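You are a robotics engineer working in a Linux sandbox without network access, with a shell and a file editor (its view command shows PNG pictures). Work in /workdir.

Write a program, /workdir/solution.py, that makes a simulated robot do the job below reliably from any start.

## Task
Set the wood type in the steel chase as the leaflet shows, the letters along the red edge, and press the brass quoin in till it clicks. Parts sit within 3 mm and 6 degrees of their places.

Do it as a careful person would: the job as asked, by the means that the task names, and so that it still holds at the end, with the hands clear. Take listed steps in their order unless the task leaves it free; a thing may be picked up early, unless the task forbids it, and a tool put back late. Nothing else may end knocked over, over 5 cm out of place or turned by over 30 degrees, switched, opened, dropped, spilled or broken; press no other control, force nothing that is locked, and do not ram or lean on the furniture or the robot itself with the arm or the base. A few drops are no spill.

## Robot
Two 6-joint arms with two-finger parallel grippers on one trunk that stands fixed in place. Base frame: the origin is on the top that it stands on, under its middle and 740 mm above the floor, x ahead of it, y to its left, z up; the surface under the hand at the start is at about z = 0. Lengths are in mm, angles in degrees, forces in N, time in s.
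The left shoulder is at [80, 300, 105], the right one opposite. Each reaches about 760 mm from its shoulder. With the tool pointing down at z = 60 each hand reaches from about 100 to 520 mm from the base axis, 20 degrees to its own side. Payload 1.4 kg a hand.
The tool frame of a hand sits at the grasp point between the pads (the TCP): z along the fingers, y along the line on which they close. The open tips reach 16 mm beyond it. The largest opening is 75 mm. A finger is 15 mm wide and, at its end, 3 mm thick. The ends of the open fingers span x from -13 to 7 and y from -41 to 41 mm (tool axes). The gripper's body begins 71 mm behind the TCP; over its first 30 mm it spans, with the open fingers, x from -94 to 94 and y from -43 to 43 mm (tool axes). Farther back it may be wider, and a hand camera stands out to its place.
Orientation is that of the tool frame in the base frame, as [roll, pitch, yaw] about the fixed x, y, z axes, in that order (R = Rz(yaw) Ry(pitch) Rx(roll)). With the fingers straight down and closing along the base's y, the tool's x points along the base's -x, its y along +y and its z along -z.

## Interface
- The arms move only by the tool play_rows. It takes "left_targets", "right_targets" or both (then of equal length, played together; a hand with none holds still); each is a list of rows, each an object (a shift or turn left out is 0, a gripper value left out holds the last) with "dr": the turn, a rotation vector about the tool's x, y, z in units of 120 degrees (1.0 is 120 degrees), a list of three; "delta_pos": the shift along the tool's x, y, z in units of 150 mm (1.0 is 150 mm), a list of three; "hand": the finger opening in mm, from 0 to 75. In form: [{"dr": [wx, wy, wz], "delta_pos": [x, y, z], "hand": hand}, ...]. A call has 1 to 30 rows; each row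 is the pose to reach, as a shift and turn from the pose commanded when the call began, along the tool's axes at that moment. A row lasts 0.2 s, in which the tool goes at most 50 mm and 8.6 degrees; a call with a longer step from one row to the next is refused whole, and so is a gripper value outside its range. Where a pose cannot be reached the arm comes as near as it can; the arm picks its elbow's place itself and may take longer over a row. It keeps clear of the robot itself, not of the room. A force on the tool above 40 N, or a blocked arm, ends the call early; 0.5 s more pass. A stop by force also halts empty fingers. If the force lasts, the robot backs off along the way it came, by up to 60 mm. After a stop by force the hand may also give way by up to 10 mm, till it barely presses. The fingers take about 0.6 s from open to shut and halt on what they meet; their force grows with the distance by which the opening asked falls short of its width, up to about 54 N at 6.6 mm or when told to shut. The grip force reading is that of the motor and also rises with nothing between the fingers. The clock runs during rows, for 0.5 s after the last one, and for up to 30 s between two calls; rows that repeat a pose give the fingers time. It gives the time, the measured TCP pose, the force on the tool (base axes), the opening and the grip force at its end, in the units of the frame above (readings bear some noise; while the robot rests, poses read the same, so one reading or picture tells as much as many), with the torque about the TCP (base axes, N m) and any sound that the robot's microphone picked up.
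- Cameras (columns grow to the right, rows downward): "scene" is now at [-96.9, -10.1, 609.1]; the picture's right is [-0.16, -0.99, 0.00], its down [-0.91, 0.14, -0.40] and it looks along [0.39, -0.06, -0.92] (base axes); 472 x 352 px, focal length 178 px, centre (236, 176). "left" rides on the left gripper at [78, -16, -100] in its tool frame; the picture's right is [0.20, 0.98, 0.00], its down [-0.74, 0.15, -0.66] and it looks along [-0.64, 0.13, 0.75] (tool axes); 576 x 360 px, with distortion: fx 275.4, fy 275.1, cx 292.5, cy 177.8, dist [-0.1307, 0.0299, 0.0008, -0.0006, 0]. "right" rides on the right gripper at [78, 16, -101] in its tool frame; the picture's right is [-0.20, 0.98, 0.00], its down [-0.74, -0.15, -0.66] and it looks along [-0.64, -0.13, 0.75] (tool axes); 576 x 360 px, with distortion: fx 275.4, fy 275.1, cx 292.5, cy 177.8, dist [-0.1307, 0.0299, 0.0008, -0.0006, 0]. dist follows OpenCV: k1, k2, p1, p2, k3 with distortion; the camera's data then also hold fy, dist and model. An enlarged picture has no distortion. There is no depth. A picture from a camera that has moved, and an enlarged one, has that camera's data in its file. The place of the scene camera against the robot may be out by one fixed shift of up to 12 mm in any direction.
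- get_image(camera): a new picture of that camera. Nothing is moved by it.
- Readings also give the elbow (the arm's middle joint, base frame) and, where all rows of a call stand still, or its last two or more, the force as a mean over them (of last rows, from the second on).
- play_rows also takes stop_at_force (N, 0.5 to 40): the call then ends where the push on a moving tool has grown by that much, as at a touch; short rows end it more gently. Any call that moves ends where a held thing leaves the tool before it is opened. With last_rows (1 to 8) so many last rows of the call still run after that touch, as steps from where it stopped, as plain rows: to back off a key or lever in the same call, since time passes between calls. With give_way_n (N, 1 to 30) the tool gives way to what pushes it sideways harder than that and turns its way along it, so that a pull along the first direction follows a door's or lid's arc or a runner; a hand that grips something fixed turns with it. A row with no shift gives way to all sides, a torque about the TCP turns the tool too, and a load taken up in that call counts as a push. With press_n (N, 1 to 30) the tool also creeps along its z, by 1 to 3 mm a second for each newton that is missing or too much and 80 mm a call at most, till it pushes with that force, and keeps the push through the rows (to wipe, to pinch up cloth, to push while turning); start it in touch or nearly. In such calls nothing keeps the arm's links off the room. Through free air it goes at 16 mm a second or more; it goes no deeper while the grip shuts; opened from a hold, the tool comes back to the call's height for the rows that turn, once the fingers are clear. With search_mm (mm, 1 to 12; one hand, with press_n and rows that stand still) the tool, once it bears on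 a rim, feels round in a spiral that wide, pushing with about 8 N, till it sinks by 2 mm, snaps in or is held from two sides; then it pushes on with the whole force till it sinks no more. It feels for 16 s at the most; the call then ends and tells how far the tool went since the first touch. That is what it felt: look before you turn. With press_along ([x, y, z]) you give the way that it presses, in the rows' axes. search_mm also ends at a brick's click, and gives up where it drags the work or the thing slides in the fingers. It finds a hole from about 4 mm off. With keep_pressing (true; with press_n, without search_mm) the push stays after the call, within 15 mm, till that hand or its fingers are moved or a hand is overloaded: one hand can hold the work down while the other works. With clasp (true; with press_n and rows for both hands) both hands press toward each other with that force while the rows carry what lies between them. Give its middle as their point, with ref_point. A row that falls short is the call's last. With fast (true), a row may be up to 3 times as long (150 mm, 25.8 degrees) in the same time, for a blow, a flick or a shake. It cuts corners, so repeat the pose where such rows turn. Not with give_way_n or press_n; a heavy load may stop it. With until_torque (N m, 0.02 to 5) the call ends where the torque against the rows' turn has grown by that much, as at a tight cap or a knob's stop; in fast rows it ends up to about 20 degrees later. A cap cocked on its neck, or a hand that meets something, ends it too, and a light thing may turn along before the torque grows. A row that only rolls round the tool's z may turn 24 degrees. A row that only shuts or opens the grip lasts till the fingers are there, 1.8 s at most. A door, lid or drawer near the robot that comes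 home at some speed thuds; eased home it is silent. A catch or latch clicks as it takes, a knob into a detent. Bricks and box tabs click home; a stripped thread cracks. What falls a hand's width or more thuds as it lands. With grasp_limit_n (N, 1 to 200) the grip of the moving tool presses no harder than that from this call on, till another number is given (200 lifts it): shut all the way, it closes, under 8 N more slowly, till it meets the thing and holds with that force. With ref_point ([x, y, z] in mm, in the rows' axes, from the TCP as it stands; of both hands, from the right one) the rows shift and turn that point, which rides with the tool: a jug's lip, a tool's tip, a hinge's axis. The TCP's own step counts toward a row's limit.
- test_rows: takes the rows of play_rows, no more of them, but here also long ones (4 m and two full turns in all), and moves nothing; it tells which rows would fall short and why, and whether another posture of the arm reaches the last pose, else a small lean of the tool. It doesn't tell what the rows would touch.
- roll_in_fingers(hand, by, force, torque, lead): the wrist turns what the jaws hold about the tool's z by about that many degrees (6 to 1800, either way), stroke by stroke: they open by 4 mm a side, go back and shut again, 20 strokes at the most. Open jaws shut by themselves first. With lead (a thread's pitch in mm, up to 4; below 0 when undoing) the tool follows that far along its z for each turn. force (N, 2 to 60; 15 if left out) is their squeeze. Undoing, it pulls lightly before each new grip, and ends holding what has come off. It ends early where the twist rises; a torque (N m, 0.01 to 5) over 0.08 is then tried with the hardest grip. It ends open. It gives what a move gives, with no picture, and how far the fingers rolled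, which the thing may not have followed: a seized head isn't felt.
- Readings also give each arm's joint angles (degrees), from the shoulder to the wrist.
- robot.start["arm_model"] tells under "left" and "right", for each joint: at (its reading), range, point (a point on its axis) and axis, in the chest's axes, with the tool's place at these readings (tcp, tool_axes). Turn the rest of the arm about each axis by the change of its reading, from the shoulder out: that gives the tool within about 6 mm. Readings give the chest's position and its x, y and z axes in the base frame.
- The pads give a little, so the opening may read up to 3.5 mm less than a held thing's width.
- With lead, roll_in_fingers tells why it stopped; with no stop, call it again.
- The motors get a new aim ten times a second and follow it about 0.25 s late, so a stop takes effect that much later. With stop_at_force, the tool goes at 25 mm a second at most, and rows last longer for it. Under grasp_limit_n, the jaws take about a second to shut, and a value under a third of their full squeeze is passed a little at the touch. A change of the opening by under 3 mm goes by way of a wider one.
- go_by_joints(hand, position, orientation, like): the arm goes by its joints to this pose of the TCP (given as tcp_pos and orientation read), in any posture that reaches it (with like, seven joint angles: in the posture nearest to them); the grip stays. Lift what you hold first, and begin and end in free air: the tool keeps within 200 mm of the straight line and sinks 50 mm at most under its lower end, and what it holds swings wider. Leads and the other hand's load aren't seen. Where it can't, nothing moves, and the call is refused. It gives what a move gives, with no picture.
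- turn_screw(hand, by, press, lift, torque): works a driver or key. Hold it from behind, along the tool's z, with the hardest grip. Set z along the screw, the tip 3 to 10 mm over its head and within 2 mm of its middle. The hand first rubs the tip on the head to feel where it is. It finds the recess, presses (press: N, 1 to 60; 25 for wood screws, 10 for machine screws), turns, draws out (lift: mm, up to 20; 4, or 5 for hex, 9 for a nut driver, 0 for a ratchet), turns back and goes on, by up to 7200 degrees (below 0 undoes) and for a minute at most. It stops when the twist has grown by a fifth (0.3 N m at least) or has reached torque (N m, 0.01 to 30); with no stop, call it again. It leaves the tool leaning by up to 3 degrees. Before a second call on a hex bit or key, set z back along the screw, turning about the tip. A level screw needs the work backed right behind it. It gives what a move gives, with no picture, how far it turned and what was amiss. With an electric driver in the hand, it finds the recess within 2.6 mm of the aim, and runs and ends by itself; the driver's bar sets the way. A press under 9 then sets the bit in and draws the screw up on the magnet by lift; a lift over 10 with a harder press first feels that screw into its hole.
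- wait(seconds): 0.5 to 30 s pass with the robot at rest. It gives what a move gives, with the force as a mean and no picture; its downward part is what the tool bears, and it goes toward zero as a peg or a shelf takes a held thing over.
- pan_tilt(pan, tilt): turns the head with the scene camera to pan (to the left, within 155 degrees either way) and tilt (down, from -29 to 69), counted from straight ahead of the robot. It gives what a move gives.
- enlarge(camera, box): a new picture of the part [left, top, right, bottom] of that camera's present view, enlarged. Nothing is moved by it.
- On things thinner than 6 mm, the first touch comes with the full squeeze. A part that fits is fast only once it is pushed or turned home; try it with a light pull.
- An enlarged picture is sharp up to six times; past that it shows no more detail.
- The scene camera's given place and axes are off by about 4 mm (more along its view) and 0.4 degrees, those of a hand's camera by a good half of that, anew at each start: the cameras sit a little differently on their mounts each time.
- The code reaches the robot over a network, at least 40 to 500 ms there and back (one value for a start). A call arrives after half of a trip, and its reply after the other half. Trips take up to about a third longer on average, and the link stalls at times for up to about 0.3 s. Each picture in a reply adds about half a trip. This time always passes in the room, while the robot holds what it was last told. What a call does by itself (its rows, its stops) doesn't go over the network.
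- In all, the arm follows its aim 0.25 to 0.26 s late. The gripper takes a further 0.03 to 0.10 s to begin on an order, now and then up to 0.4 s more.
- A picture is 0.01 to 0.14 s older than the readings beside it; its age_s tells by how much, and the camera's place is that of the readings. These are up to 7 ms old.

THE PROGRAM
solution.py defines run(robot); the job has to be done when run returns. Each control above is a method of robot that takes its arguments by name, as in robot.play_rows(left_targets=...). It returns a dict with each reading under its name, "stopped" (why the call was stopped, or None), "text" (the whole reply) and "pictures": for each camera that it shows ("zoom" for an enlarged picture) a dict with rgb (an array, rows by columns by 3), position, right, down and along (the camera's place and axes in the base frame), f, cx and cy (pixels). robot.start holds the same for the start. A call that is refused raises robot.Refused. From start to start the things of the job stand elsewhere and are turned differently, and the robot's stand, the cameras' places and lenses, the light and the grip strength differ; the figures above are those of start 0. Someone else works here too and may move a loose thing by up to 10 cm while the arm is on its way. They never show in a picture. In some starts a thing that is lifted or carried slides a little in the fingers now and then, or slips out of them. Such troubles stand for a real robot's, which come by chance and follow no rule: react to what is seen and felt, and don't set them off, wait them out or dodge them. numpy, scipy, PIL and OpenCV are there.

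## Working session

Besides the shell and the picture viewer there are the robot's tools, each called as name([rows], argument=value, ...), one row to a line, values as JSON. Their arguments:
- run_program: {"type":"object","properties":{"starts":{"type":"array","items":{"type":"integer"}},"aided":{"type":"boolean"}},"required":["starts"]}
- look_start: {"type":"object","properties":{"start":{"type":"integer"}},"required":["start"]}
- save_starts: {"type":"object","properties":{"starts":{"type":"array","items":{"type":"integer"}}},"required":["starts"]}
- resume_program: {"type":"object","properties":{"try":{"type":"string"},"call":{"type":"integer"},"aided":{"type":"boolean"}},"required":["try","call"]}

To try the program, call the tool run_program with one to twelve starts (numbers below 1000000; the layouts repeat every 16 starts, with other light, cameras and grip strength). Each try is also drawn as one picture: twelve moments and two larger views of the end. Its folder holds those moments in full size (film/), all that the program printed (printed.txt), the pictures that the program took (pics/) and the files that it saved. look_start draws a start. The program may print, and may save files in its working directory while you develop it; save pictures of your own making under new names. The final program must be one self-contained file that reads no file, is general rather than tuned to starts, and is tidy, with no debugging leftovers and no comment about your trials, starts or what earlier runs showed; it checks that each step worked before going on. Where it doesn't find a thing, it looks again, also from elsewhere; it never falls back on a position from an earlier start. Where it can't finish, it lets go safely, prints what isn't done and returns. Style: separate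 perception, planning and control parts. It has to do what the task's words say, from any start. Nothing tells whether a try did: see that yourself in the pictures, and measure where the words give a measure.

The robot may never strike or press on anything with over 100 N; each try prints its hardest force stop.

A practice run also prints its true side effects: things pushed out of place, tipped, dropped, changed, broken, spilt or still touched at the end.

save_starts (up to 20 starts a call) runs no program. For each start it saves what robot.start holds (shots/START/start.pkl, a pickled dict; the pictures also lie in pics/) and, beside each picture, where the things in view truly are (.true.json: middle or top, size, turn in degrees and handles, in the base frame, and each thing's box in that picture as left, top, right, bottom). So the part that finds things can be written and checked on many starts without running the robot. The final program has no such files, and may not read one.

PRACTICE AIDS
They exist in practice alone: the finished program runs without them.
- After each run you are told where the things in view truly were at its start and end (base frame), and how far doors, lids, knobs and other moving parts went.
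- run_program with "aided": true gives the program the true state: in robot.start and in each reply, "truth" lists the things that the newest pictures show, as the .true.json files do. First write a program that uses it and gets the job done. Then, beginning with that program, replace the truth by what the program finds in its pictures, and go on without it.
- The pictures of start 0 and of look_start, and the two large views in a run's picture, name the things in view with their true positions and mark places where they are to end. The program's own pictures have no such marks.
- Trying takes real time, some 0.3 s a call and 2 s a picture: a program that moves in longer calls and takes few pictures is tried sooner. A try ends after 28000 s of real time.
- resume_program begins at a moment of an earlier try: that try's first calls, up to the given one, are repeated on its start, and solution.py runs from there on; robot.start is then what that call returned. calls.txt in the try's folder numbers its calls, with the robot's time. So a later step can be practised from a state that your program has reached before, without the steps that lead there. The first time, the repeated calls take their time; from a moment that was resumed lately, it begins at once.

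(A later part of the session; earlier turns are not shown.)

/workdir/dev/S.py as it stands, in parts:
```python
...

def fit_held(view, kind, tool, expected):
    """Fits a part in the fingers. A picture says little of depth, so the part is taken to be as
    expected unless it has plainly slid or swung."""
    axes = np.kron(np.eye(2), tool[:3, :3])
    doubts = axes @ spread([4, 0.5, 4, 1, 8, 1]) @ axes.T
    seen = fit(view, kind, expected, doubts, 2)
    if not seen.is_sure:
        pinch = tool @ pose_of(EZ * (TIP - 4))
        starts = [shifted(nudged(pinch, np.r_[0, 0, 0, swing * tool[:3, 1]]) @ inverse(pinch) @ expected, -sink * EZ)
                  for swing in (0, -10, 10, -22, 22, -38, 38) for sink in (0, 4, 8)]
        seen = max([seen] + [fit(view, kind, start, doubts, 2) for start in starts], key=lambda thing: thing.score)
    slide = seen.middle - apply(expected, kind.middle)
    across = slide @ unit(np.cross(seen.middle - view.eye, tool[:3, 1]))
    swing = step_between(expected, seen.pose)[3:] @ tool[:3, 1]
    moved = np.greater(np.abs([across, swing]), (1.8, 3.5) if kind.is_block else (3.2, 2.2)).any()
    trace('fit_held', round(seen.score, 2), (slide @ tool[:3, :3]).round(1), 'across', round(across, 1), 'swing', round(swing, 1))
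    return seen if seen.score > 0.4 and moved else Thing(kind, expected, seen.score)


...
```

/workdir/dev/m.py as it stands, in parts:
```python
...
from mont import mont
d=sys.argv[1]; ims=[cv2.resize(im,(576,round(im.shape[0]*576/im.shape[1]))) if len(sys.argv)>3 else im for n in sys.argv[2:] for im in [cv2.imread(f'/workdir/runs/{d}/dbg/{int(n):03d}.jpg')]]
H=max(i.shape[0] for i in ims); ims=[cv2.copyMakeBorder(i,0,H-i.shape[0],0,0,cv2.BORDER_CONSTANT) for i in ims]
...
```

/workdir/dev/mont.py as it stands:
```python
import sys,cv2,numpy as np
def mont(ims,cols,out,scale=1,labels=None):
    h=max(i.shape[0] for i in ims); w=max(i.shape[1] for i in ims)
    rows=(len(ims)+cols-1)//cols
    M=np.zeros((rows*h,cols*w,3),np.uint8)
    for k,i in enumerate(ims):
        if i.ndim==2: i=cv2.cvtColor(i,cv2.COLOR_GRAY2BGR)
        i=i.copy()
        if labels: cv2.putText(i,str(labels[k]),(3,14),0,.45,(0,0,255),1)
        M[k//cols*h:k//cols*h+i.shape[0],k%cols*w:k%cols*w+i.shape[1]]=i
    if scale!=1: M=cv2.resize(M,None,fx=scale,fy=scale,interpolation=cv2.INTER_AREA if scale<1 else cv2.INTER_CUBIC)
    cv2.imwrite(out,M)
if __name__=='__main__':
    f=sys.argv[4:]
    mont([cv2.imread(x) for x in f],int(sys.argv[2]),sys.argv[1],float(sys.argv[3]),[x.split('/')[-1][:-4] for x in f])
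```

View /workdir/pics/a.png

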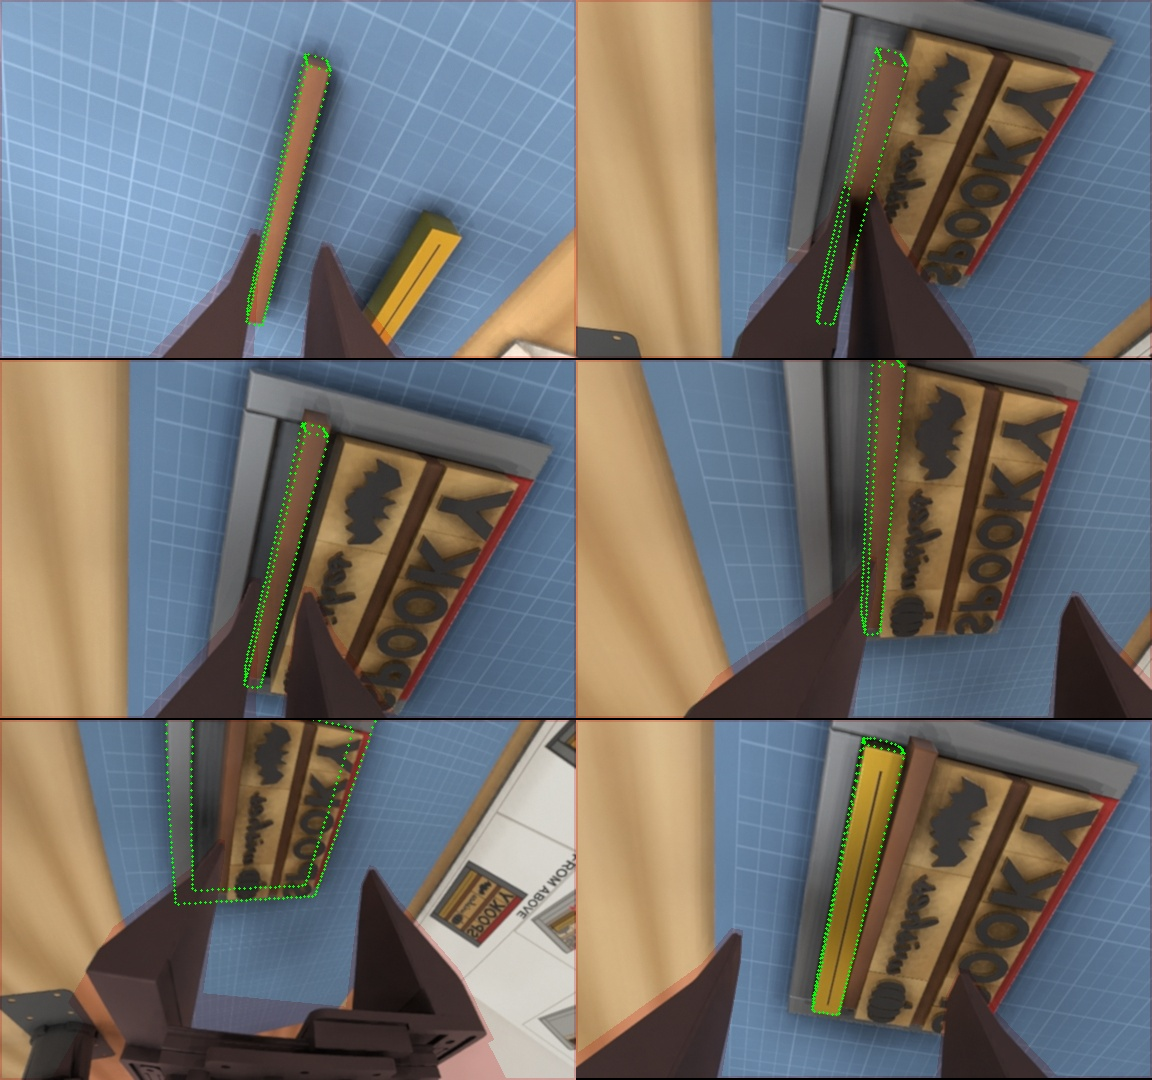

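```bash
cd /workdir/runs; for d in 021_* 023_*; do grep -h -B1 -E "\] held (strip|quoin)" $d/trace.txt | grep -v "^--" | paste - - | awk -v d=$d '{print d,$0}' ; done | sed 's/fit_held//; s/\t\[[0-9]*\] held//' | awk '{s=$0; n=split(s,a,"swing "); split(a[2],b," "); m=split(a[1],c,"across "); if (b[1]>1.9||b[1]<-1.9||c[2]+0>2.5||c[2]+0<-2.5) print; t++} END{print t}'; grep -h -A8 -B12 "slipped\|shifted" 023_start61/trace.txt 023_start63/trace.txt | grep -v "settle\|seed\|look" | cut -c1-150
```

```text
021_start43 [282]  0.66 [-1.4  0.3 -2.6] across 2.7 swing -1.9  strip 0.66 6.8 #46
021_start44 [668]  0.59 [-1.2  0.3  2.3] across -0.4 swing 2.3  quoin 0.59 13.0 #98
021_start44 [687]  0.69 [-1.9 -0.4  1.5] across 0.7 swing -11.5  quoin 0.69 13.4 #102
021_start46 [560]  0.63 [-2.   0.1 -2.8] across 3.3 swing -10.2  strip 0.63 6.8 #94
021_start46 [575]  0.62 [ 0.5  0.1 -0.4] across -0.2 swing 3.0  strip 0.62 6.8 #96
021_start46 [624]  0.67 [-0.6 -1.4  6.5] across -3.2 swing 2.6  quoin 0.67 13.5 #107
023_start61 [570]  0.73 [ 0.5 -0.3 -2.8] across 1.2 swing 5.2  quoin 0.73 13.4 #91
023_start61 [575]  0.67 [ 1.6 -0.1  1.8] across -2.3 swing -16.6  quoin 0.67 13.4 #92
023_start63 [321]  0.54 [ 4.7 -0.3 -3.1] across -2.0 swing 19.1  strip 0.54 7.0 #45
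023_start63 [327]  0.76 [-5.  -0.1  4. ] across 1.7 swing -15.8  strip 0.76 7.0 #46
023_start63 [522]  0.64 [-0.9  0.2  3.2] across -1.2 swing -3.0  strip 0.64 6.9 #81
59
[290] inspect strip 0.73 [ 0.2 -0.4 -0.  -0.   0.   0. ] #41
[290] rival strip 0.73 [ 0.1 -0.3 -0.  -0.   0.   0. ] #42
[294] gripped 6.9 8.0 53.7 
[297] STOP stopped in row 13 (left hand): the held thing left the tool; the commanded pose is now the measured one [] 0.1 [339. 147.  74.] 
[298] sync True 
[298] TROUBLE the strip slipped out of the left hand 
[299] step 6 strip None 0 
[299] == move strip [ 318. -315.   15.] right set 2.0 lean 0 0.0 
[305] inspect strip 0.58 [-0.6  0.3  0.  -0.   0.  -0.5] #43
[305] rival strip 0.68 [-0.6  0.1 -0.  -0.   0.  -0.6] #44
[309] gripped 6.9 8 54.0 
--
[557] step 11 quoin None 0 
[557] == move quoin [288. 273.  16.] left set 2.0 lean 0 0.0 
[561] inspect quoin 0.65 [ 0.5  0.6  0.   0.  -0.   0.1] #88
[561] rival quoin 0.78 [ 1.3 -2.6 -0.   0.  -0.   0. ] #89
[565] gripped 13.4 14 54.3 
[569] chase 0.74 [ 0.19 -0.86 -0.   -0.    0.   -0.09] #90
[570] fit_held 0.73 [ 0.5 -0.3 -2.8] across 1.2 swing 5.2 
[570] held quoin 0.73 13.4 #91
[570] TROUBLE the quoin has shifted in the fingers 
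[575] fit_held 0.67 [ 1.6 -0.1  1.8] across -2.3 swing -16.6 
[575] held quoin 0.67 13.4 #92
[584] step 11 quoin None 0 
[584] == move quoin [369. 174.  16.] left set 1.9 lean 0 0.0 
[588] inspect quoin 0.7 [ 0.1  0.8  0.   0.  -0.   2.3] #93
--
[304] step 6 strip None 0 
[304] == move strip [ 262. -165.   15.] right set 1.9 lean 0 0.0 
[308] inspect strip 0.72 [ 0.3 -0.   0.  -0.   0.   0. ] #42
[308] rival strip 0.72 [ 0.3 -0.1  0.   0.   0.  -0. ] #43
[316] gripped 7.0 8 51.9 
[320] chase 0.64 [ 0.1  -0.25  0.    0.   -0.    0.08] #44
[321] fit_held 0.54 [ 4.7 -0.3 -3.1] across -2.0 swing 19.1 
[321] held strip 0.54 7.0 #45
[321] TROUBLE the strip has shifted in the fingers 
[327] fit_held 0.76 [-5.  -0.1  4. ] across 1.7 swing -15.8 
[327] held strip 0.76 7.0 #46
[334] step 6 strip None 0 
[334] == move strip [ 371. -161.   15.] right set 1.7 lean 0 0.0 
[338] inspect strip 0.67 [ 0.4 -1.9  0.  -0.   0.   0.4] #47grep: 021_start45/trace.txt: No such file or directory
grep: 021_start47/trace.txt: No such file or directory
```

```bash
cd /workdir; cat > dev/mm.py <<'EOF'
import sys,cv2
from mont import mont
# mm.py cols run:n run:n ...
ims=[]
for a in sys.argv[2:]:
    d,n=a.split(':'); im=cv2.imread(f'/workdir/runs/{d}/dbg/{int(n):03d}.jpg'); im=cv2.resize(im,(576,round(im.shape[0]*576/im.shape[1])))
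    cv2.putText(im,a,(5,15),0,.5,(255,255,255),1); ims.append(im)
H=max(i.shape[0] for i in ims); ims=[cv2.copyMakeBorder(i,0,H-i.shape[0],0,0,cv2.BORDER_CONSTANT) for i in ims]
mont(ims,int(sys.argv[1]),'/workdir/pics/a.png',1)
EOF
python3 dev/mm.py 2 023_start63:45 023_start63:46 023_start61:91 023_start61:92 021_start44:98 021_start44:102 021_start46:94 021_start46:96
```

```text
(no output)
```

View /workdir/pics/a.png

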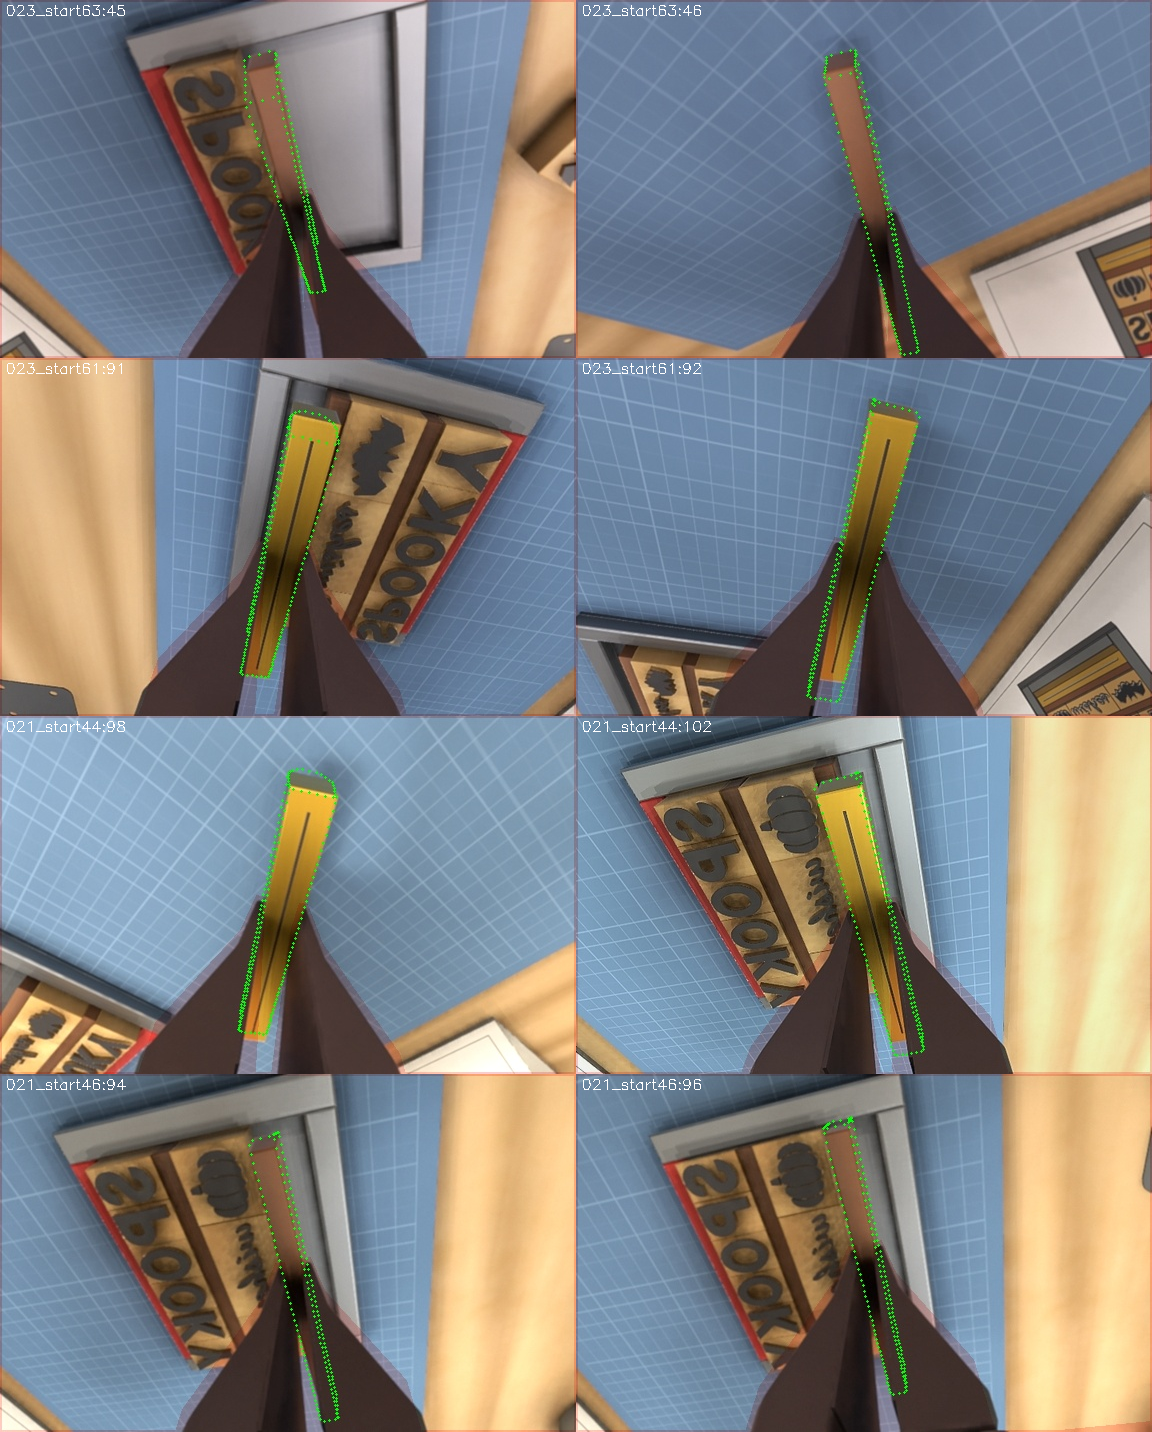

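```bash
cd /workdir/runs; for d in 020_* 021_* 023_*; do [ -f $d/trace.txt ] && grep -h -B1 -E "\] held (Y|K|O|P|S|bat|word|pumpkin) " $d/trace.txt | grep -v "^--" | paste - - | awk -v d=$d '{print d,$0}' ; done | sed 's/fit_held//; s/\t\[[0-9]*\] held//' | awk '{s=$0; n=split(s,a,"swing "); split(a[2],b," "); m=split(a[1],c,"across "); if (b[1]>3||b[1]<-3||c[2]+0>1.7||c[2]+0<-1.7) print; t++} END{print t}'; grep -c "slipped" 02[013]_*/trace.txt | grep -v ":0"
```

```text
020_start32 [345]  0.89 [-1.   0.  -1.7] across 1.8 swing -1.4  P 0.89 26.8 #49
020_start33 [180]  0.9 [-0.1  0.1 -1.2] across 0.8 swing -5.9  K 0.9 27.0 #31
020_start33 [246]  0.8 [ 1.   0.5 -4.4] across 1.7 swing 3.2  P 0.8 26.8 #46
020_start33 [561]  0.9 [-2.2 -0.  -0.5] across 2.1 swing -0.8  pumpkin 0.9 28.8 #108
021_start39 [238]  0.87 [-0.6  0.1  2.5] across -0.8 swing 3.4  P 0.87 17.0 #29
021_start40 [263]  0.85 [-3.2 -0.2  0.4] across 2.4 swing -1.2  O 0.85 18.8 #31
021_start41 [417]  0.93 [-2.3  0.1 -0.9] across 2.4 swing -1.0  S 0.93 15.8 #66
021_start41 [588]  0.87 [-2.  -0.1 -0.2] across 1.8 swing -0.8  pumpkin 0.87 29.1 #98
021_start42 [183]  0.87 [-2.9  0.   0.5] across 2.1 swing -0.2  Y 0.87 26.9 #10
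021_start43 [88]  0.88 [-3.  -0.1  1. ] across 1.9 swing -0.6  K 0.88 27.0 #12
021_start44 [154]  0.83 [-1.6 -0.  -1.6] across 2.2 swing -0.5  Y 0.83 21.7 #13
021_start44 [550]  0.87 [-2.1 -0.  -1. ] across 2.3 swing -1.5  pumpkin 0.87 30.1 #77
021_start46 [196]  0.91 [-2.1 -0.  -0.3] across 1.8 swing -0.2  O 0.91 27.0 #25
023_start48 [537]  0.85 [ 3.1  0.  -0.9] across -2.2 swing 0.3  word 0.85 28.8 #69
023_start55 [266]  0.86 [-0.8  0.1  3.7] across -1.4 swing 3.1  P 0.86 17.2 #29
270
020_start34/trace.txt:1
023_start61/trace.txt:1
```

```bash
cd /workdir/runs; grep -n "quoin" 023_start48/trace.txt | grep -v "held\|settle" | cut -c1-150 | head -90
```

```text
9:[25] seed [146.  43.  20.] 0.94 quoin 0.66 [171.  63.  16.] 0 
406:[652] step 11 quoin None 0 
407:[652] == move quoin [171.  63.  16.] right set 1.9 lean 0 0.0 
409:[656] inspect quoin 0.73 [ 0.2  0.2  0.  -0.1  0.  -0.3] #93
410:[656] rival quoin 0.74 [ 0.3  0.2 -0.   0.1  0.  -0.2] #94
424:[677] check quoin 0.78 [ -1.4  -5.1  -1.6 -12.4   1.4   0.3] #98
425:[677] step 11 quoin None 0 
427:[683] seed [ 106. -209.   20.] 0.68 quoin 0.25 [ 161. -168.   11.] 114 
428:[683] seed [ 226. -108.   20.] 0.66 quoin 0.28 [ 229. -108.   22.] 52 
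429:[683] seed [ 226. -132.   20.] 0.64 quoin 0.17 [ 231. -107.   23.] 34 
430:[683] seed [226. -87.  20.] 0.59 quoin 0.28 [ 229. -108.   22.] 52 
431:[683] seed [ 112. -229.   20.] 0.34 quoin 0.23 [ 161. -174.   11.] 114 
432:[683] seed [ 229. -147.   20.] 0.22 quoin 0.23 [ 230. -107.   23.] 34 
433:[683] seed [ 228. -165.   20.] 0.18 quoin 0.4 [ 218. -109.   25.] 90 
435:[683] TROUBLE no hand can take hold of the quoin 
436:[684] step 11 quoin None 0 
437:[684] == move quoin [ 218. -109.   25.] right [ 288. -307.   66.] 21.9 lean 45 0 
439:[690] inspect quoin 0.09 [ 1.9 -1.4 -0.2  0.1  0.1  0.7] #100
440:[690] rival quoin 0.42 [21.7 14.4 13.  -0.2 90.2  0.3] #101
441:[690] step 11 quoin None 0 
442:[690] == move quoin [230. -94.  28.] left [288.  93.  66.] 24.4 lean 38 0 
444:[696] inspect quoin 0.35 [  8.4  -4.1 -13.1  -0.2  89.8  -0.3] #102
445:[696] rival quoin 0.35 [  8.1  -4.  -13.    0.1  89.8  -0.6] #103
447:[700] seed [ 226. -171.   20.] 0.76 quoin 0.57 [ 231. -125.   24.] 175 
448:[700] seed [ 100. -181.   20.] 0.74 quoin 0.0 [ 156. -126.   10.] 0 
449:[700] seed [228. -47.  20.] 0.23 quoin 0.37 [230. -99.  28.] 180 
451:[700] step 11 quoin None 0 
452:[700] == move quoin [ 231. -125.   24.] right [ 288. -307.   66.] 30.3 lean 40 0 
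454:[706] inspect quoin 0.24 [ 8.1  0.1 -0.7  0.3 45.7 -4.3] #105
455:[706] rival quoin 0.19 [  -4.    20.2  -15.6    0.4 -147.9    0.7] #106
457:[710] seed [228. -81.  20.] 0.63 quoin 0.59 [ 230. -118.   28.] 0 
459:[710] step 11 quoin None 0 
460:[710] == move quoin [ 230. -118.   28.] right set 3.2 lean 0 0.0 
462:[714] inspect quoin 0.26 [-25.1  -4.6   6.1  -3.9  73.1   1.9] #108
463:[714] rival quoin 0.33 [-5.9 15.9  2.2  4.4 60.2  0.9] #109
464:[714] seed [229. -47.  20.] 0.6 quoin 0.3 [ 235. -103.   25.] 119 
465:[714] seed [228. -85.  20.] 0.56 quoin 0.27 [ 232. -104.   25.] 121 
466:[714] seed [ 228. -121.   20.] 0.56 quoin 0.27 [ 232. -103.   25.] 121 
467:[714] seed [ 228. -149.   20.] 0.56 quoin 0.27 [ 232. -103.   25.] 121 
468:[714] seed [ 227. -103.   20.] 0.41 quoin 0.26 [ 232. -103.   25.] 122 
469:[714] seed [227. -65.  20.] 0.39 quoin 0.42 [ 234. -105.   21.] 50 
470:[714] step 11 quoin None 0 
472:[720] seed [ 227. -112.   20.] 0.68 quoin 0.39 [ 218. -107.   25.] 90 
473:[720] seed [227. -90.  20.] 0.62 quoin 0.4 [ 218. -107.   25.] 90 
474:[720] seed [ 227. -132.   20.] 0.6 quoin 0.28 [ 218. -107.   25.] 90 
475:[720] seed [ 105. -206.   20.] 0.5 quoin 0.08 [ 159. -172.   10.] 107 
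476:[720] seed [ 112. -226.   20.] 0.37 quoin 0.08 [ 159. -174.   11.] 107 
477:[720] scan [ 234. -105.    6.] 1 ['quoin'] #110
478:[720] TROUBLE no hand can take hold of the quoin 
480:[725] seed [226. -43.  20.] 0.71 quoin 0.5 [231. -96.  24.] 5 
482:[725] step 11 quoin None 0 
483:[725] == move quoin [231. -96.  24.] right [ 368. -287.   16.] 10.6 lean 5 0 
485:[731] inspect quoin 0.21 [-28.5  -1.2  11.1  -1.   90.    1.9] #112
486:[731] rival quoin 0.27 [-27.3  -1.3  11.1  -1.2  90.    2.1] #113
487:[731] seed [228. -55.  20.] 0.57 quoin 0.22 [ 236. -112.   33.] 35 
488:[731] seed [228. -90.  20.] 0.56 quoin 0.47 [ 220. -104.   25.] 90 
489:[731] step 11 quoin None 0 
490:[731] == move quoin [ 220. -104.   25.] left [288.  93.  66.] 23.2 lean 38 0 
492:[737] inspect quoin 0.48 [ 0.9 -0.9  0.4 -0.   0.2  0.4] #114
493:[737] rival quoin 0.47 [ 0.9 -0.9  0.4 -0.   0.2  0.4] #115
494:[737] step 11 quoin None 0 
495:[737] == move quoin [ 221. -105.   25.] right [288.  93.  13.] 31.6 lean 10 0 
497:[743] inspect quoin 0.61 [-0.1 -2.3 -0.4  0.  -0.2  0. ] #116
498:[743] rival quoin 0.61 [ 0.1 -2.2 -0.4  0.  -0.2  0.5] #117
503:[752] TROUBLE the fingers didn't close on the quoin 
504:[754] step 11 quoin None 0 
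505:[754] == move quoin [ 220. -107.   25.] right [ 288. -307.   13.] 29.9 lean 0 0 
507:[758] inspect quoin 0.68 [-0.3 -1.2  0.1  0.1  0.   0.1] #118
508:[758] rival quoin 0.68 [-0.3 -1.2  0.1  0.1  0.   0.1] #119
512:[767] TROUBLE the fingers didn't close on the quoin 
513:[769] step 11 quoin None 0 
514:[769] == move quoin [ 220. -108.   25.] right [ 288. -307.   13.] 31.2 lean 0 0 
516:[773] inspect quoin 0.68 [ 0.2  0.6 -0.2 -0.1  0.1  0.1] #120
517:[773] rival quoin 0.67 [ 0.3  0.8 -0.2 -0.1  0.1  0.1] #121
521:[784] TROUBLE the fingers didn't close on the quoin 
522:[786] step 11 quoin None 0 
523:[786] == move quoin [ 220. -108.   25.] right [ 288. -307.   13.] 31.4 lean 10 0 
525:[790] inspect quoin 0.68 [ 0.   0.8 -0.   0.   0.   0.1] #122
526:[790] rival quoin 0.68 [ 0.   0.8 -0.   0.   0.   0.1] #123
530:[799] TROUBLE the fingers didn't close on the quoin 
531:[801] step 11 quoin None 0 
532:[801] == move quoin [ 220. -107.   25.] right [ 288. -307.   13.] 31.6 lean 0 0 
534:[805] inspect quoin 0.63 [ 0.2 -1.3 -0.1 -0.   0.  -0.1] #124
535:[805] rival quoin 0.63 [ 0.2 -1.3 -0.1 -0.   0.  -0.1] #125
539:[814] TROUBLE the fingers didn't close on the quoin 
540:[816] step 11 quoin None 0 
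541:[816] == move quoin [ 221. -108.   25.] right [ 288. -307.   13.] 31.9 lean 10 0 
543:[820] inspect quoin 0.24 [ 0.  -0.   0.1  0.   0.   0.3] #126
544:[820] rival quoin 0.54 [-0.4 -0.2  0.   0.  -0.   0.4] #127
548:[829] TROUBLE the fingers didn't close on the quoin 
```

```bash
cd /workdir/runs; grep -B8 -A12 "can't reach" 023_start55/trace.txt | cut -c1-150; python3 ../dev/mm.py 2 023_start48:1
```

```text
[300] step 5 S None 0 
[300] == move S [  69. -164.   10.] left [265.  13.  16.] 7.1 lean 0 0 
[303] look left NOT LOCATED 
[304] inspect S 0.84 [-0.5  0.6 -0.  -0.   0.   0.5] #35
[304]    S misfit 0.056 0.107 
[304] seed [ 146. -172.   20.] 0.31 S 0.18 [ 140. -163.   10.] 0 
[304] seed [146. -72.  20.] 0.28 bat 0.3 [132. -87.  10.] 0 
[304] seed [146. -47.  20.] 0.26 bat 0.34 [129. -64.  10.] 0 
[305] TROUBLE the left arm can't reach the S 
[306] step 5 S None 0 
[306] == move S [  68. -163.   10.] right [265.  13.  16.] 12.8 lean 10 0 
[311] look right NOT LOCATED 
[312] inspect S 0.87 [-0.8  3.4  0.  -0.  -0.  -1. ] #36
[312]    S misfit 0.042 0.104 
[312] seed [ 152. -176.   20.] 0.18 pumpkin 0.05 [ 167. -187.   16.] 0 
[314]    settle 0 [ 0.4 -1.1  0.5  0.1 -0.1  0.2] 
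[315]    settle 0 [ 0.3  0.6 -0.2  0.1 -0.1  0.1] 
[316] gripped 26.9 28.0 54.9 
[320] look right (array([-0.4, -1.2,  0.4]), True) 
[321] fit_held 0.92 [ 1.7  0.  -2.3] across -0.2 swing -0.6 
[321] held S 0.92 26.9 #37
```

```bash
cd /workdir/runs; sed -n '406,426p' 023_start48/trace.txt | cut -c1-150; tail -22 023_start48/trace.txt | cut -c1-150; python3 ../dev/mm.py 2 023_start48:96 023_start48:98 023_start48:100 023_start48:108 023_start48:114 023_start48:118
```

```text
[652] step 11 quoin None 0 
[652] == move quoin [171.  63.  16.] right set 1.9 lean 0 0.0 
[655] look right (array([-0.1, -0. ,  0.1]), True) 
[656] inspect quoin 0.73 [ 0.2  0.2  0.  -0.1  0.  -0.3] #93
[656] rival quoin 0.74 [ 0.3  0.2 -0.   0.1  0.  -0.2] #94
[658]    settle 0 [ 0.9 -1.2  1.   0.1 -0.4  0.1] 
[659]    settle 0 [-0.3 -0.1 -0.2 -0.3  0.2  0.1] 
[660] gripped 13.2 14 54.3 
[664] look right (array([-0. ,  0.1, -0. ]), True) 
[664] chase 0.81 [ 0.05  0.39 -0.    0.    0.    0.17] #95
[665] fit_held 0.81 [ 0.7  0.1 -0.2] across -0.5 swing 0.1 
[665] held quoin 0.81 13.2 #96
[670]    settle 3 [ 0.5  0.9 -0.3  0.1 -0.1  0.1] 
[671]    settle 0 [ 0.2 -0.4  1.2 -0.  -0.  -0.1] 
[672] down [ 0.6 -0.7  2.3 -0.  -0.7  0. ] [-0.3  1.   8.3] 
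[676] look right (array([-0.1,  0.4, -0.2]), True) 
[676] chase 0.81 [ 0.16 -0.06 -0.   -0.    0.   -0.13] #97
[677]    flat/raised 0.49 0.78 [-4.6  1.3 -1.6  1.5 12.4  0.6] 
[677] check quoin 0.78 [ -1.4  -5.1  -1.6 -12.4   1.4   0.3] #98
[677] step 11 quoin None 0 
[682] look right (array([-0.1, -0.2,  0.1]), True) 
[843] scan [ 221. -106.    6.] 1 [] #130
[843] TROUBLE no hand can take hold of the quoin 
[844] step 11 quoin None 0 
[844] == move quoin [ 231. -106.   24.] left [288.  93.  66.] 25.2 lean 34 0 
[849] look left (array([-0.1, -0.3,  0.1]), True) 
[850] inspect quoin 0.0 [26.1 -6.8  6.9 -1.6 75.4  2.5] #131
[850] rival quoin 0.26 [  -7.4   19.5  -12.1    1.  -119.3   -9.4] #132
[853] look left (array([ 0.3,  0.2, -0.3]), True) 
[854] seed [ 226. -170.   20.] 0.75 quoin 0.29 [ 231. -126.   26.] 127 
[854] seed [ 100. -179.   20.] 0.62 quoin 0.0 [ 156. -124.   10.] 0 
[854] seed [228. -80.  20.] 0.61 quoin 0.64 [ 231. -103.   24.] 4 
[854] scan [229. -49.   6.] 1 [] #133
[854] step 11 quoin None 0 
[854] == move quoin [ 231. -103.   24.] right [ 368. -287.   16.] 10.8 lean 6 0 
[859] look right (array([-0.1,  0.3, -0.3]), True) 
[860] inspect quoin 0.6 [-0.7 -3.1  4.4 -4.4  0.  -1. ] #134
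[860] rival quoin 0.64 [-1.  -2.9  4.4 -4.4 -0.  -1. ] #135
[862]    settle 0 [ 0.7 -0.2 -0.8 -0.1  0.   0.2] 
[867]    settle 3 [ 0.2  0.7  0.2  0.   0.1 -0. ] 
[868] gripped 0.0 14.0 41.9 
[869] TROUBLE the fingers didn't close on the quoin 
[871] step 11 quoin 2.5 0 
```

View /workdir/pics/a.png

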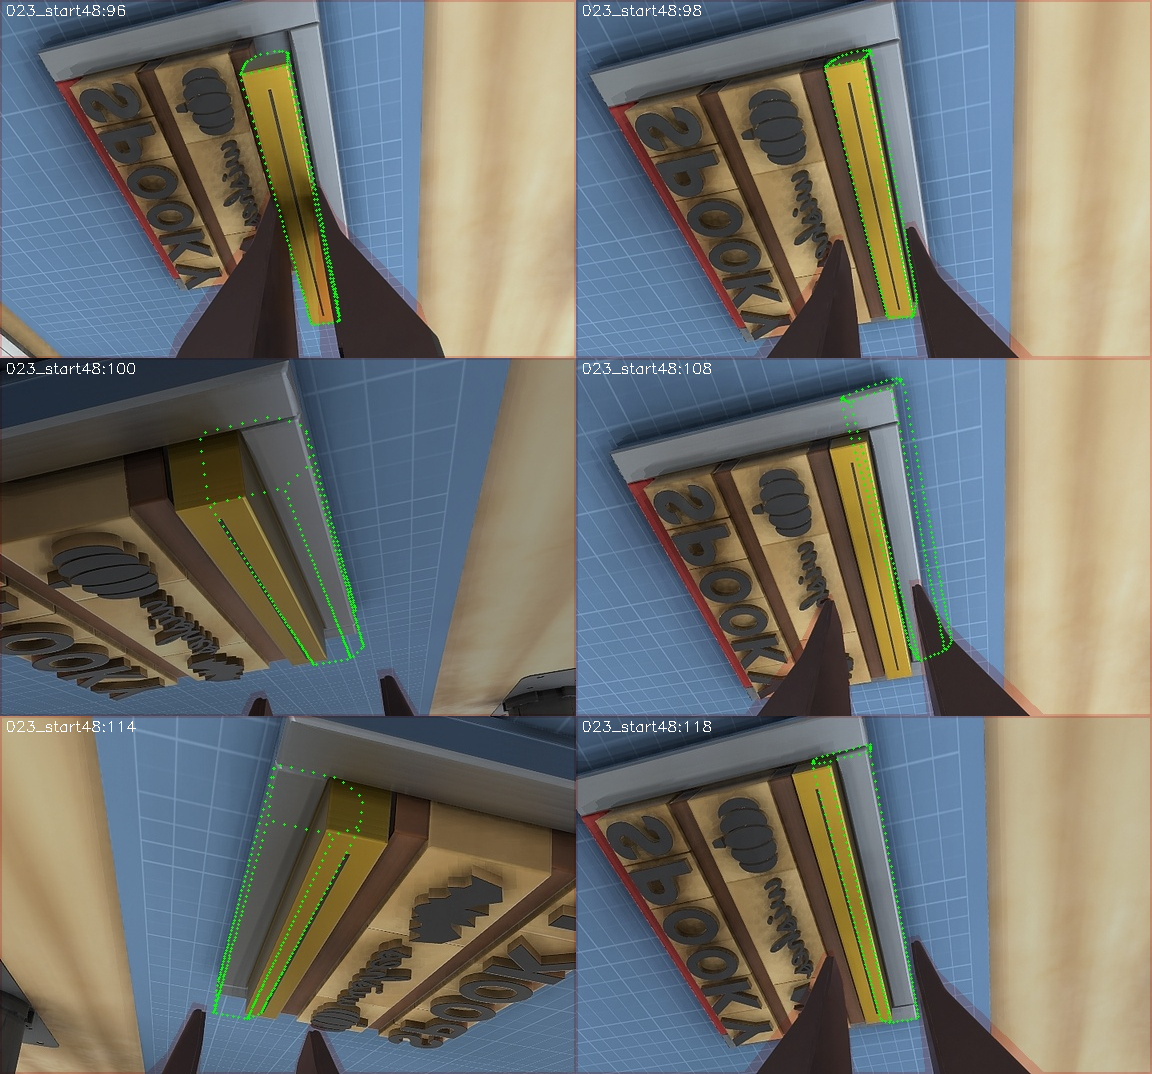

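```bash
cd /workdir/runs; grep -H SOUND 023_*/trace.txt | cut -c1-100; for d in 020_* 021_* 023_*; do [ -f $d/trace.txt ] && { echo -n "$d: "; tac $d/trace.txt | awk '/== move quoin.* set/{exit} {print}' | tac | grep -E "down|deeper|SOUND|press |check quoin" | sed 's/^\[[0-9]*\] //; s/  */ /g' | cut -c1-75 | tr '\n' '|' | cut -c1-420; echo; }; done
```

```text
023_start48/trace.txt:[746] SOUND heard: snap 
023_start55/trace.txt:[622] SOUND heard: snap 
023_start61/trace.txt:[617] SOUND heard: snap 
023_start63/trace.txt:[580] SOUND heard: snap 
020_start32: down [-0.8 -0. 4. 0.1 -0.7 0. ] [0.5 2.6 8.7] |check quoin 0.75 [-0.7 -0.5 -0. 0.1 -0.1 -0.1] #101|press 0 [-0.3 0.2 0.7 0. -0.1 -0. ] [-0.2 -0.5 1.8] |SOUND heard: snap |press 8 [-0.3 0.7 -0.7 0.1 -0.1 -0. ] [0.2 1. 9.7] |check quoin 0.75 [-0.7 -0.9 -2.1 -2.1 1.2 -0.1] #103|

020_start33: down [-2.2 -0.2 -1.3 -0.2 0.1 0.4] [0.3 0.5 4.2] |down [ 2. 0. 0.7 -0.3 -0.7 -0.1] [-0.4 0.9 6. ] |down [-1.3 -0.8 -0.9 -0.2 -0. 0. ] [-1.9 0.9 4.8] |down [-1.1 -0.3 -0.9 -0.5 -0.3 0.1] [-1.2 -0.2 4.1] |down [-0.2 -0.3 -1.5 -0.5 -0.7 0.3] [-1.1 -0.4 4.3] |down [-1.2 0.1 -0.8 -0.4 -0.1 -0.2] [-0.1 1.4 5.7] |down [ -0.1 -11.6 -0.3 0. -0.4 0.3] [-0.7 0. 4.5] |down [-1.8 -9.4 -0. 0. -0. 0.2] [-0.4 0.6 5.7] |down [-1.2 -9

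020_start34: down [ 1.2 0.1 3.7 0.2 -1.2 0.1] [0. 0.4 3.9] |check quoin 0.73 [ 1.3 -0.2 -0. 0.1 -0. -0.1] #88|press 0 [ 0.1 -0.5 1.6 0.1 -0.1 -0.1] [ 0.3 -1.5 1.3] |SOUND heard: snap |press 8 [ 0.3 -0.7 -0.1 -0.1 -0.1 0. ] [ 0.5 -1.6 6.8] |check quoin 0.72 [ 0.2 -1.1 0. 0. 0. -0. ] #90|

020_start36: down [-1.2 1. -0.9 0.1 -0.4 0.1] [-0.3 1.1 4.4] |down [ 0.5 -0.1 -1.1 -0.3 -0.3 0.2] [-0.2 -0.7 4.2] |down [ 0.2 0.2 -0.2 -0.3 -0.2 -0.2] [-0.2 -1.2 4.7] |down [-0.6 0.7 -1.1 0.1 -0.1 0.1] [-0.5 0.1 3.2] |down [-0.8 0.8 -0.4 -0. -0.5 0.1] [ 0.5 -0.8 4.8] |

020_start37: down [ 1.2 -0. 2.8 -0. -0.9 -0. ] [ 0.4 -1.5 6.3] |check quoin 0.8 [ 0.9 -0.9 0. 0. 0. 0.3] #83|SOUND heard: snap |press 0 [-0.8 -0.1 0.2 0.2 0.2 -0. ] [0.8 1.2 2.6] |check quoin 0.83 [ 0.4 -1.6 0. 0. 0. -0.1] #85|

020_start38: down [-0.1 -2.6 -0.7 -0.6 -0.8 0.5] [-0.1 -0.1 4. ] |down [ 1.4 -1.3 0.8 -0.6 -0.4 -0.1] [-0.5 0. 2.6] |down [ 0.6 -1.4 -0.2 -0.6 -0.6 -0.1] [0.2 0.1 1.7] |down [ 1.3 -2.1 -1.4 -0.4 -0.4 -0.3] [-2. -0.4 2.3] |down [ 2.1 -1.2 -1.5 -1.1 -0.6 0.3] [ 0.9 -0.6 4.7] |deeper 7.6 [-1.4 0.6 11.3] |deeper 7.2 [-0.3 1.9 13.3] |down [ 0.3 2.1 6.6 1.1 -0. -0.1] [-2.3 1.8 16. ] |deeper 7.5 [-1.3 0.5 10.2] |deeper 7.0 [-1.5 0.9 13.

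021_start39: down [ 0.8 0.2 2.2 0. -0.4 0.2] [-1.1 -0.2 8.2] |check quoin 0.76 [ 0. -0.8 0. 0. 0.1 0.3] #95|SOUND heard: snap |press 0 [ 0.3 -0.3 -0.3 0.3 0.2 -0.3] [-0.3 0.9 1.2] |check quoin 0.83 [-0.1 -1.4 -0. 0. -0.1 -0.2] #97|

021_start40: down [-0.2 -0.2 3.6 -0.1 -0.7 0.3] [-1. -0.7 7.4] |check quoin 0.77 [ 0. -0.9 0. 0. 0.1 0.3] #100|press 0 [ 0.1 0.2 0.3 0.1 -0. -0.1] [-0.7 -0.1 1.1] |SOUND heard: snap |press 8 [ 0.2 -0.4 -0.9 0.1 -0.1 -0.2] [ 0.2 -0.9 9.9] |check quoin 0.84 [-0. -1.3 0. 0. -0. -0.2] #102|

021_start41: down [ 0.5 1.2 5.7 0.2 -1.2 0.2] [ 0.2 -0.5 4. ] |check quoin 0.79 [ 0. -0.6 0. 0. 0. 0.3] #116|press 0 [-0.4 -1. 2.1 -0.4 -0. 0.1] [-1.1 -0.3 0. ] |SOUND heard: snap |press 8 [-0.5 -1.3 -0. -0.4 -0.2 0.1] [ 0.6 -3.1 8.1] |check quoin 0.8 [ 0. -1.2 0. 0. -0. 0.3] #118|

021_start42: down [ 0.2 -1.3 1.4 -0.2 -0.6 -0.2] [-0.7 1.1 7.3] |check quoin 0.67 [-0. -0.4 0. -0.1 -0. -0.3] #96|SOUND heard: snap |press 0 [ 1.3 0.5 -0.2 0.1 -0.2 -0.2] [-0.7 0. 5.2] |check quoin 0.63 [ 0. -1.3 -0. 0. -0. -0.5] #98|

021_start43: down [-0.3 -1.3 1.7 0.1 -0.6 0.2] [-0.2 1.9 6.8] |check quoin 0.72 [ 0. -0.4 0. -0. 0.1 -0. ] #103|press 0 [ 0.2 0.6 0.7 0. -0.1 -0.2] [ 0. -0.1 1.6] |SOUND heard: snap |press 8 [ 0.1 0.9 -0.4 0.1 -0.2 -0.2] [1.2 0.6 7.5] |check quoin 0.59 [ 0. -0.3 -0. -0. 0. -0.5] #105|

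021_start44: down [ 0.7 -2.2 0.8 -0.7 -0.5 1. ] [-0.3 1.7 5.1] |check quoin 0.8 [-0. -0.6 -0. 0.1 -0. -0.3] #104|press 0 [-0.8 1.3 1.8 0.3 -0.2 -0. ] [-0.1 0. 1. ] |SOUND heard: snap |press 8 [-0.5 1.2 -0.3 0.4 -0.3 -0.1] [0. 0.6 9.3] |check quoin 0.65 [ 0. -1. -0. -0. -0. 0.2] #106|

021_start46: down [-3.1 -0.6 -1.6 -0.2 0. 0.2] [0.4 0.9 3.3] |check quoin 0.68 [ 0. -0.8 0. -0. 0.1 -0.3] #109|SOUND heard: snap |press 0 [ 0.6 -0. 0.4 -0.1 0.2 -0.2] [-0.7 0.7 3. ] |check quoin 0.62 [-0. -0.4 -0. -0. -0.1 -0.8] #111|

021_start49: down [-0.8 -0.2 2.6 -0.1 -0.4 -0.1] [-0.6 1.1 9.5] |check quoin 0.68 [-0. -0.7 0. 0. -0. 0.1] #94|press 0 [-0.9 -0.3 0.9 0.1 -0.1 0.1] [0.2 0.2 1. ] |SOUND heard: snap |press 8 [-0.8 0. -0.4 0.1 -0.2 0.1] [-0.6 1.2 10.3] |check quoin 0.64 [-0. -1.3 0. 0. -0. 0.1] #96|

021_start52: down [ 1.4 -0. 1.7 0. -1. -0.1] [-0.7 -0.5 4.2] |check quoin 0.61 [ 0. -0.7 0. 0.1 0. 0. ] #86|press 0 [-0. 0.2 0.5 -0.1 0.1 0.1] [ 0.6 -0.4 2.1] |SOUND heard: snap |press 8 [ 0.2 -0. -0.7 -0.1 -0. 0.1] [ 0.8 -1.4 9. ] |check quoin 0.79 [-0. -1.2 -0. 0. -0. -0.4] #88|

021_start54: 
023_start48: SOUND heard: snap |

023_start55: down [ 0. 0.2 2.3 0.4 -0.6 -0.1] [-0.9 -0.1 7.4] |check quoin 0.7 [ 0. -0.7 0. 0. 0. 0.2] #93|press 0 [ 0.1 0.3 0.9 0.2 -0. -0.2] [ 0.2 -0.5 2. ] |SOUND heard: snap |press 8 [ 0.5 0.3 -0.6 0.1 -0.1 -0.1] [-0.4 -0.9 8.8] |check quoin 0.79 [-0. -1.2 0. 0. -0. -0.3] #95|

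023_start57: down [-1.4 -3.3 -0.8 -0. -0.1 0.1] [0.9 0.7 3.4] |down [-0.6 -0.3 1. 0.6 0. -0.1] [0.8 0.7 5.5] |

023_start61: down [-0.5 -0.3 3.5 0.4 -0.7 0.1] [ 0.5 -0.9 5.9] |check quoin 0.78 [ 0. -1.2 0. 0. 0. 0.3] #98|press 0 [ 0.1 0.2 0.5 0.1 -0. -0.2] [ 1.4 -0.6 1.2] |SOUND heard: snap |press 8 [ 0.1 -0.2 -1. -0.1 -0.1 -0.2] [-0.2 -1. 6.5] |check quoin 0.71 [-0. -1.4 0. 0. -0.1 0.2] #100|

023_start63: deeper 8.0 [-0.9 -0.2 6.1] |deeper 7.6 [-0.1 -2.1 10.9] |down [ 2.1 -0.3 7.3 0.7 -1.4 -0.1] [-0.6 -1.8 13.6] |check quoin 0.59 [ 0. 0.5 0. -0. -0. -0.3] #91|SOUND heard: snap |press 0 [-0.6 -0.1 -0.7 0. -0.2 -0.1] [-1.2 0.5 4.8] |check quoin 0.71 [ 0. -1.4 0. 0. 0.1 0.3] #93|

023_start70: 
```

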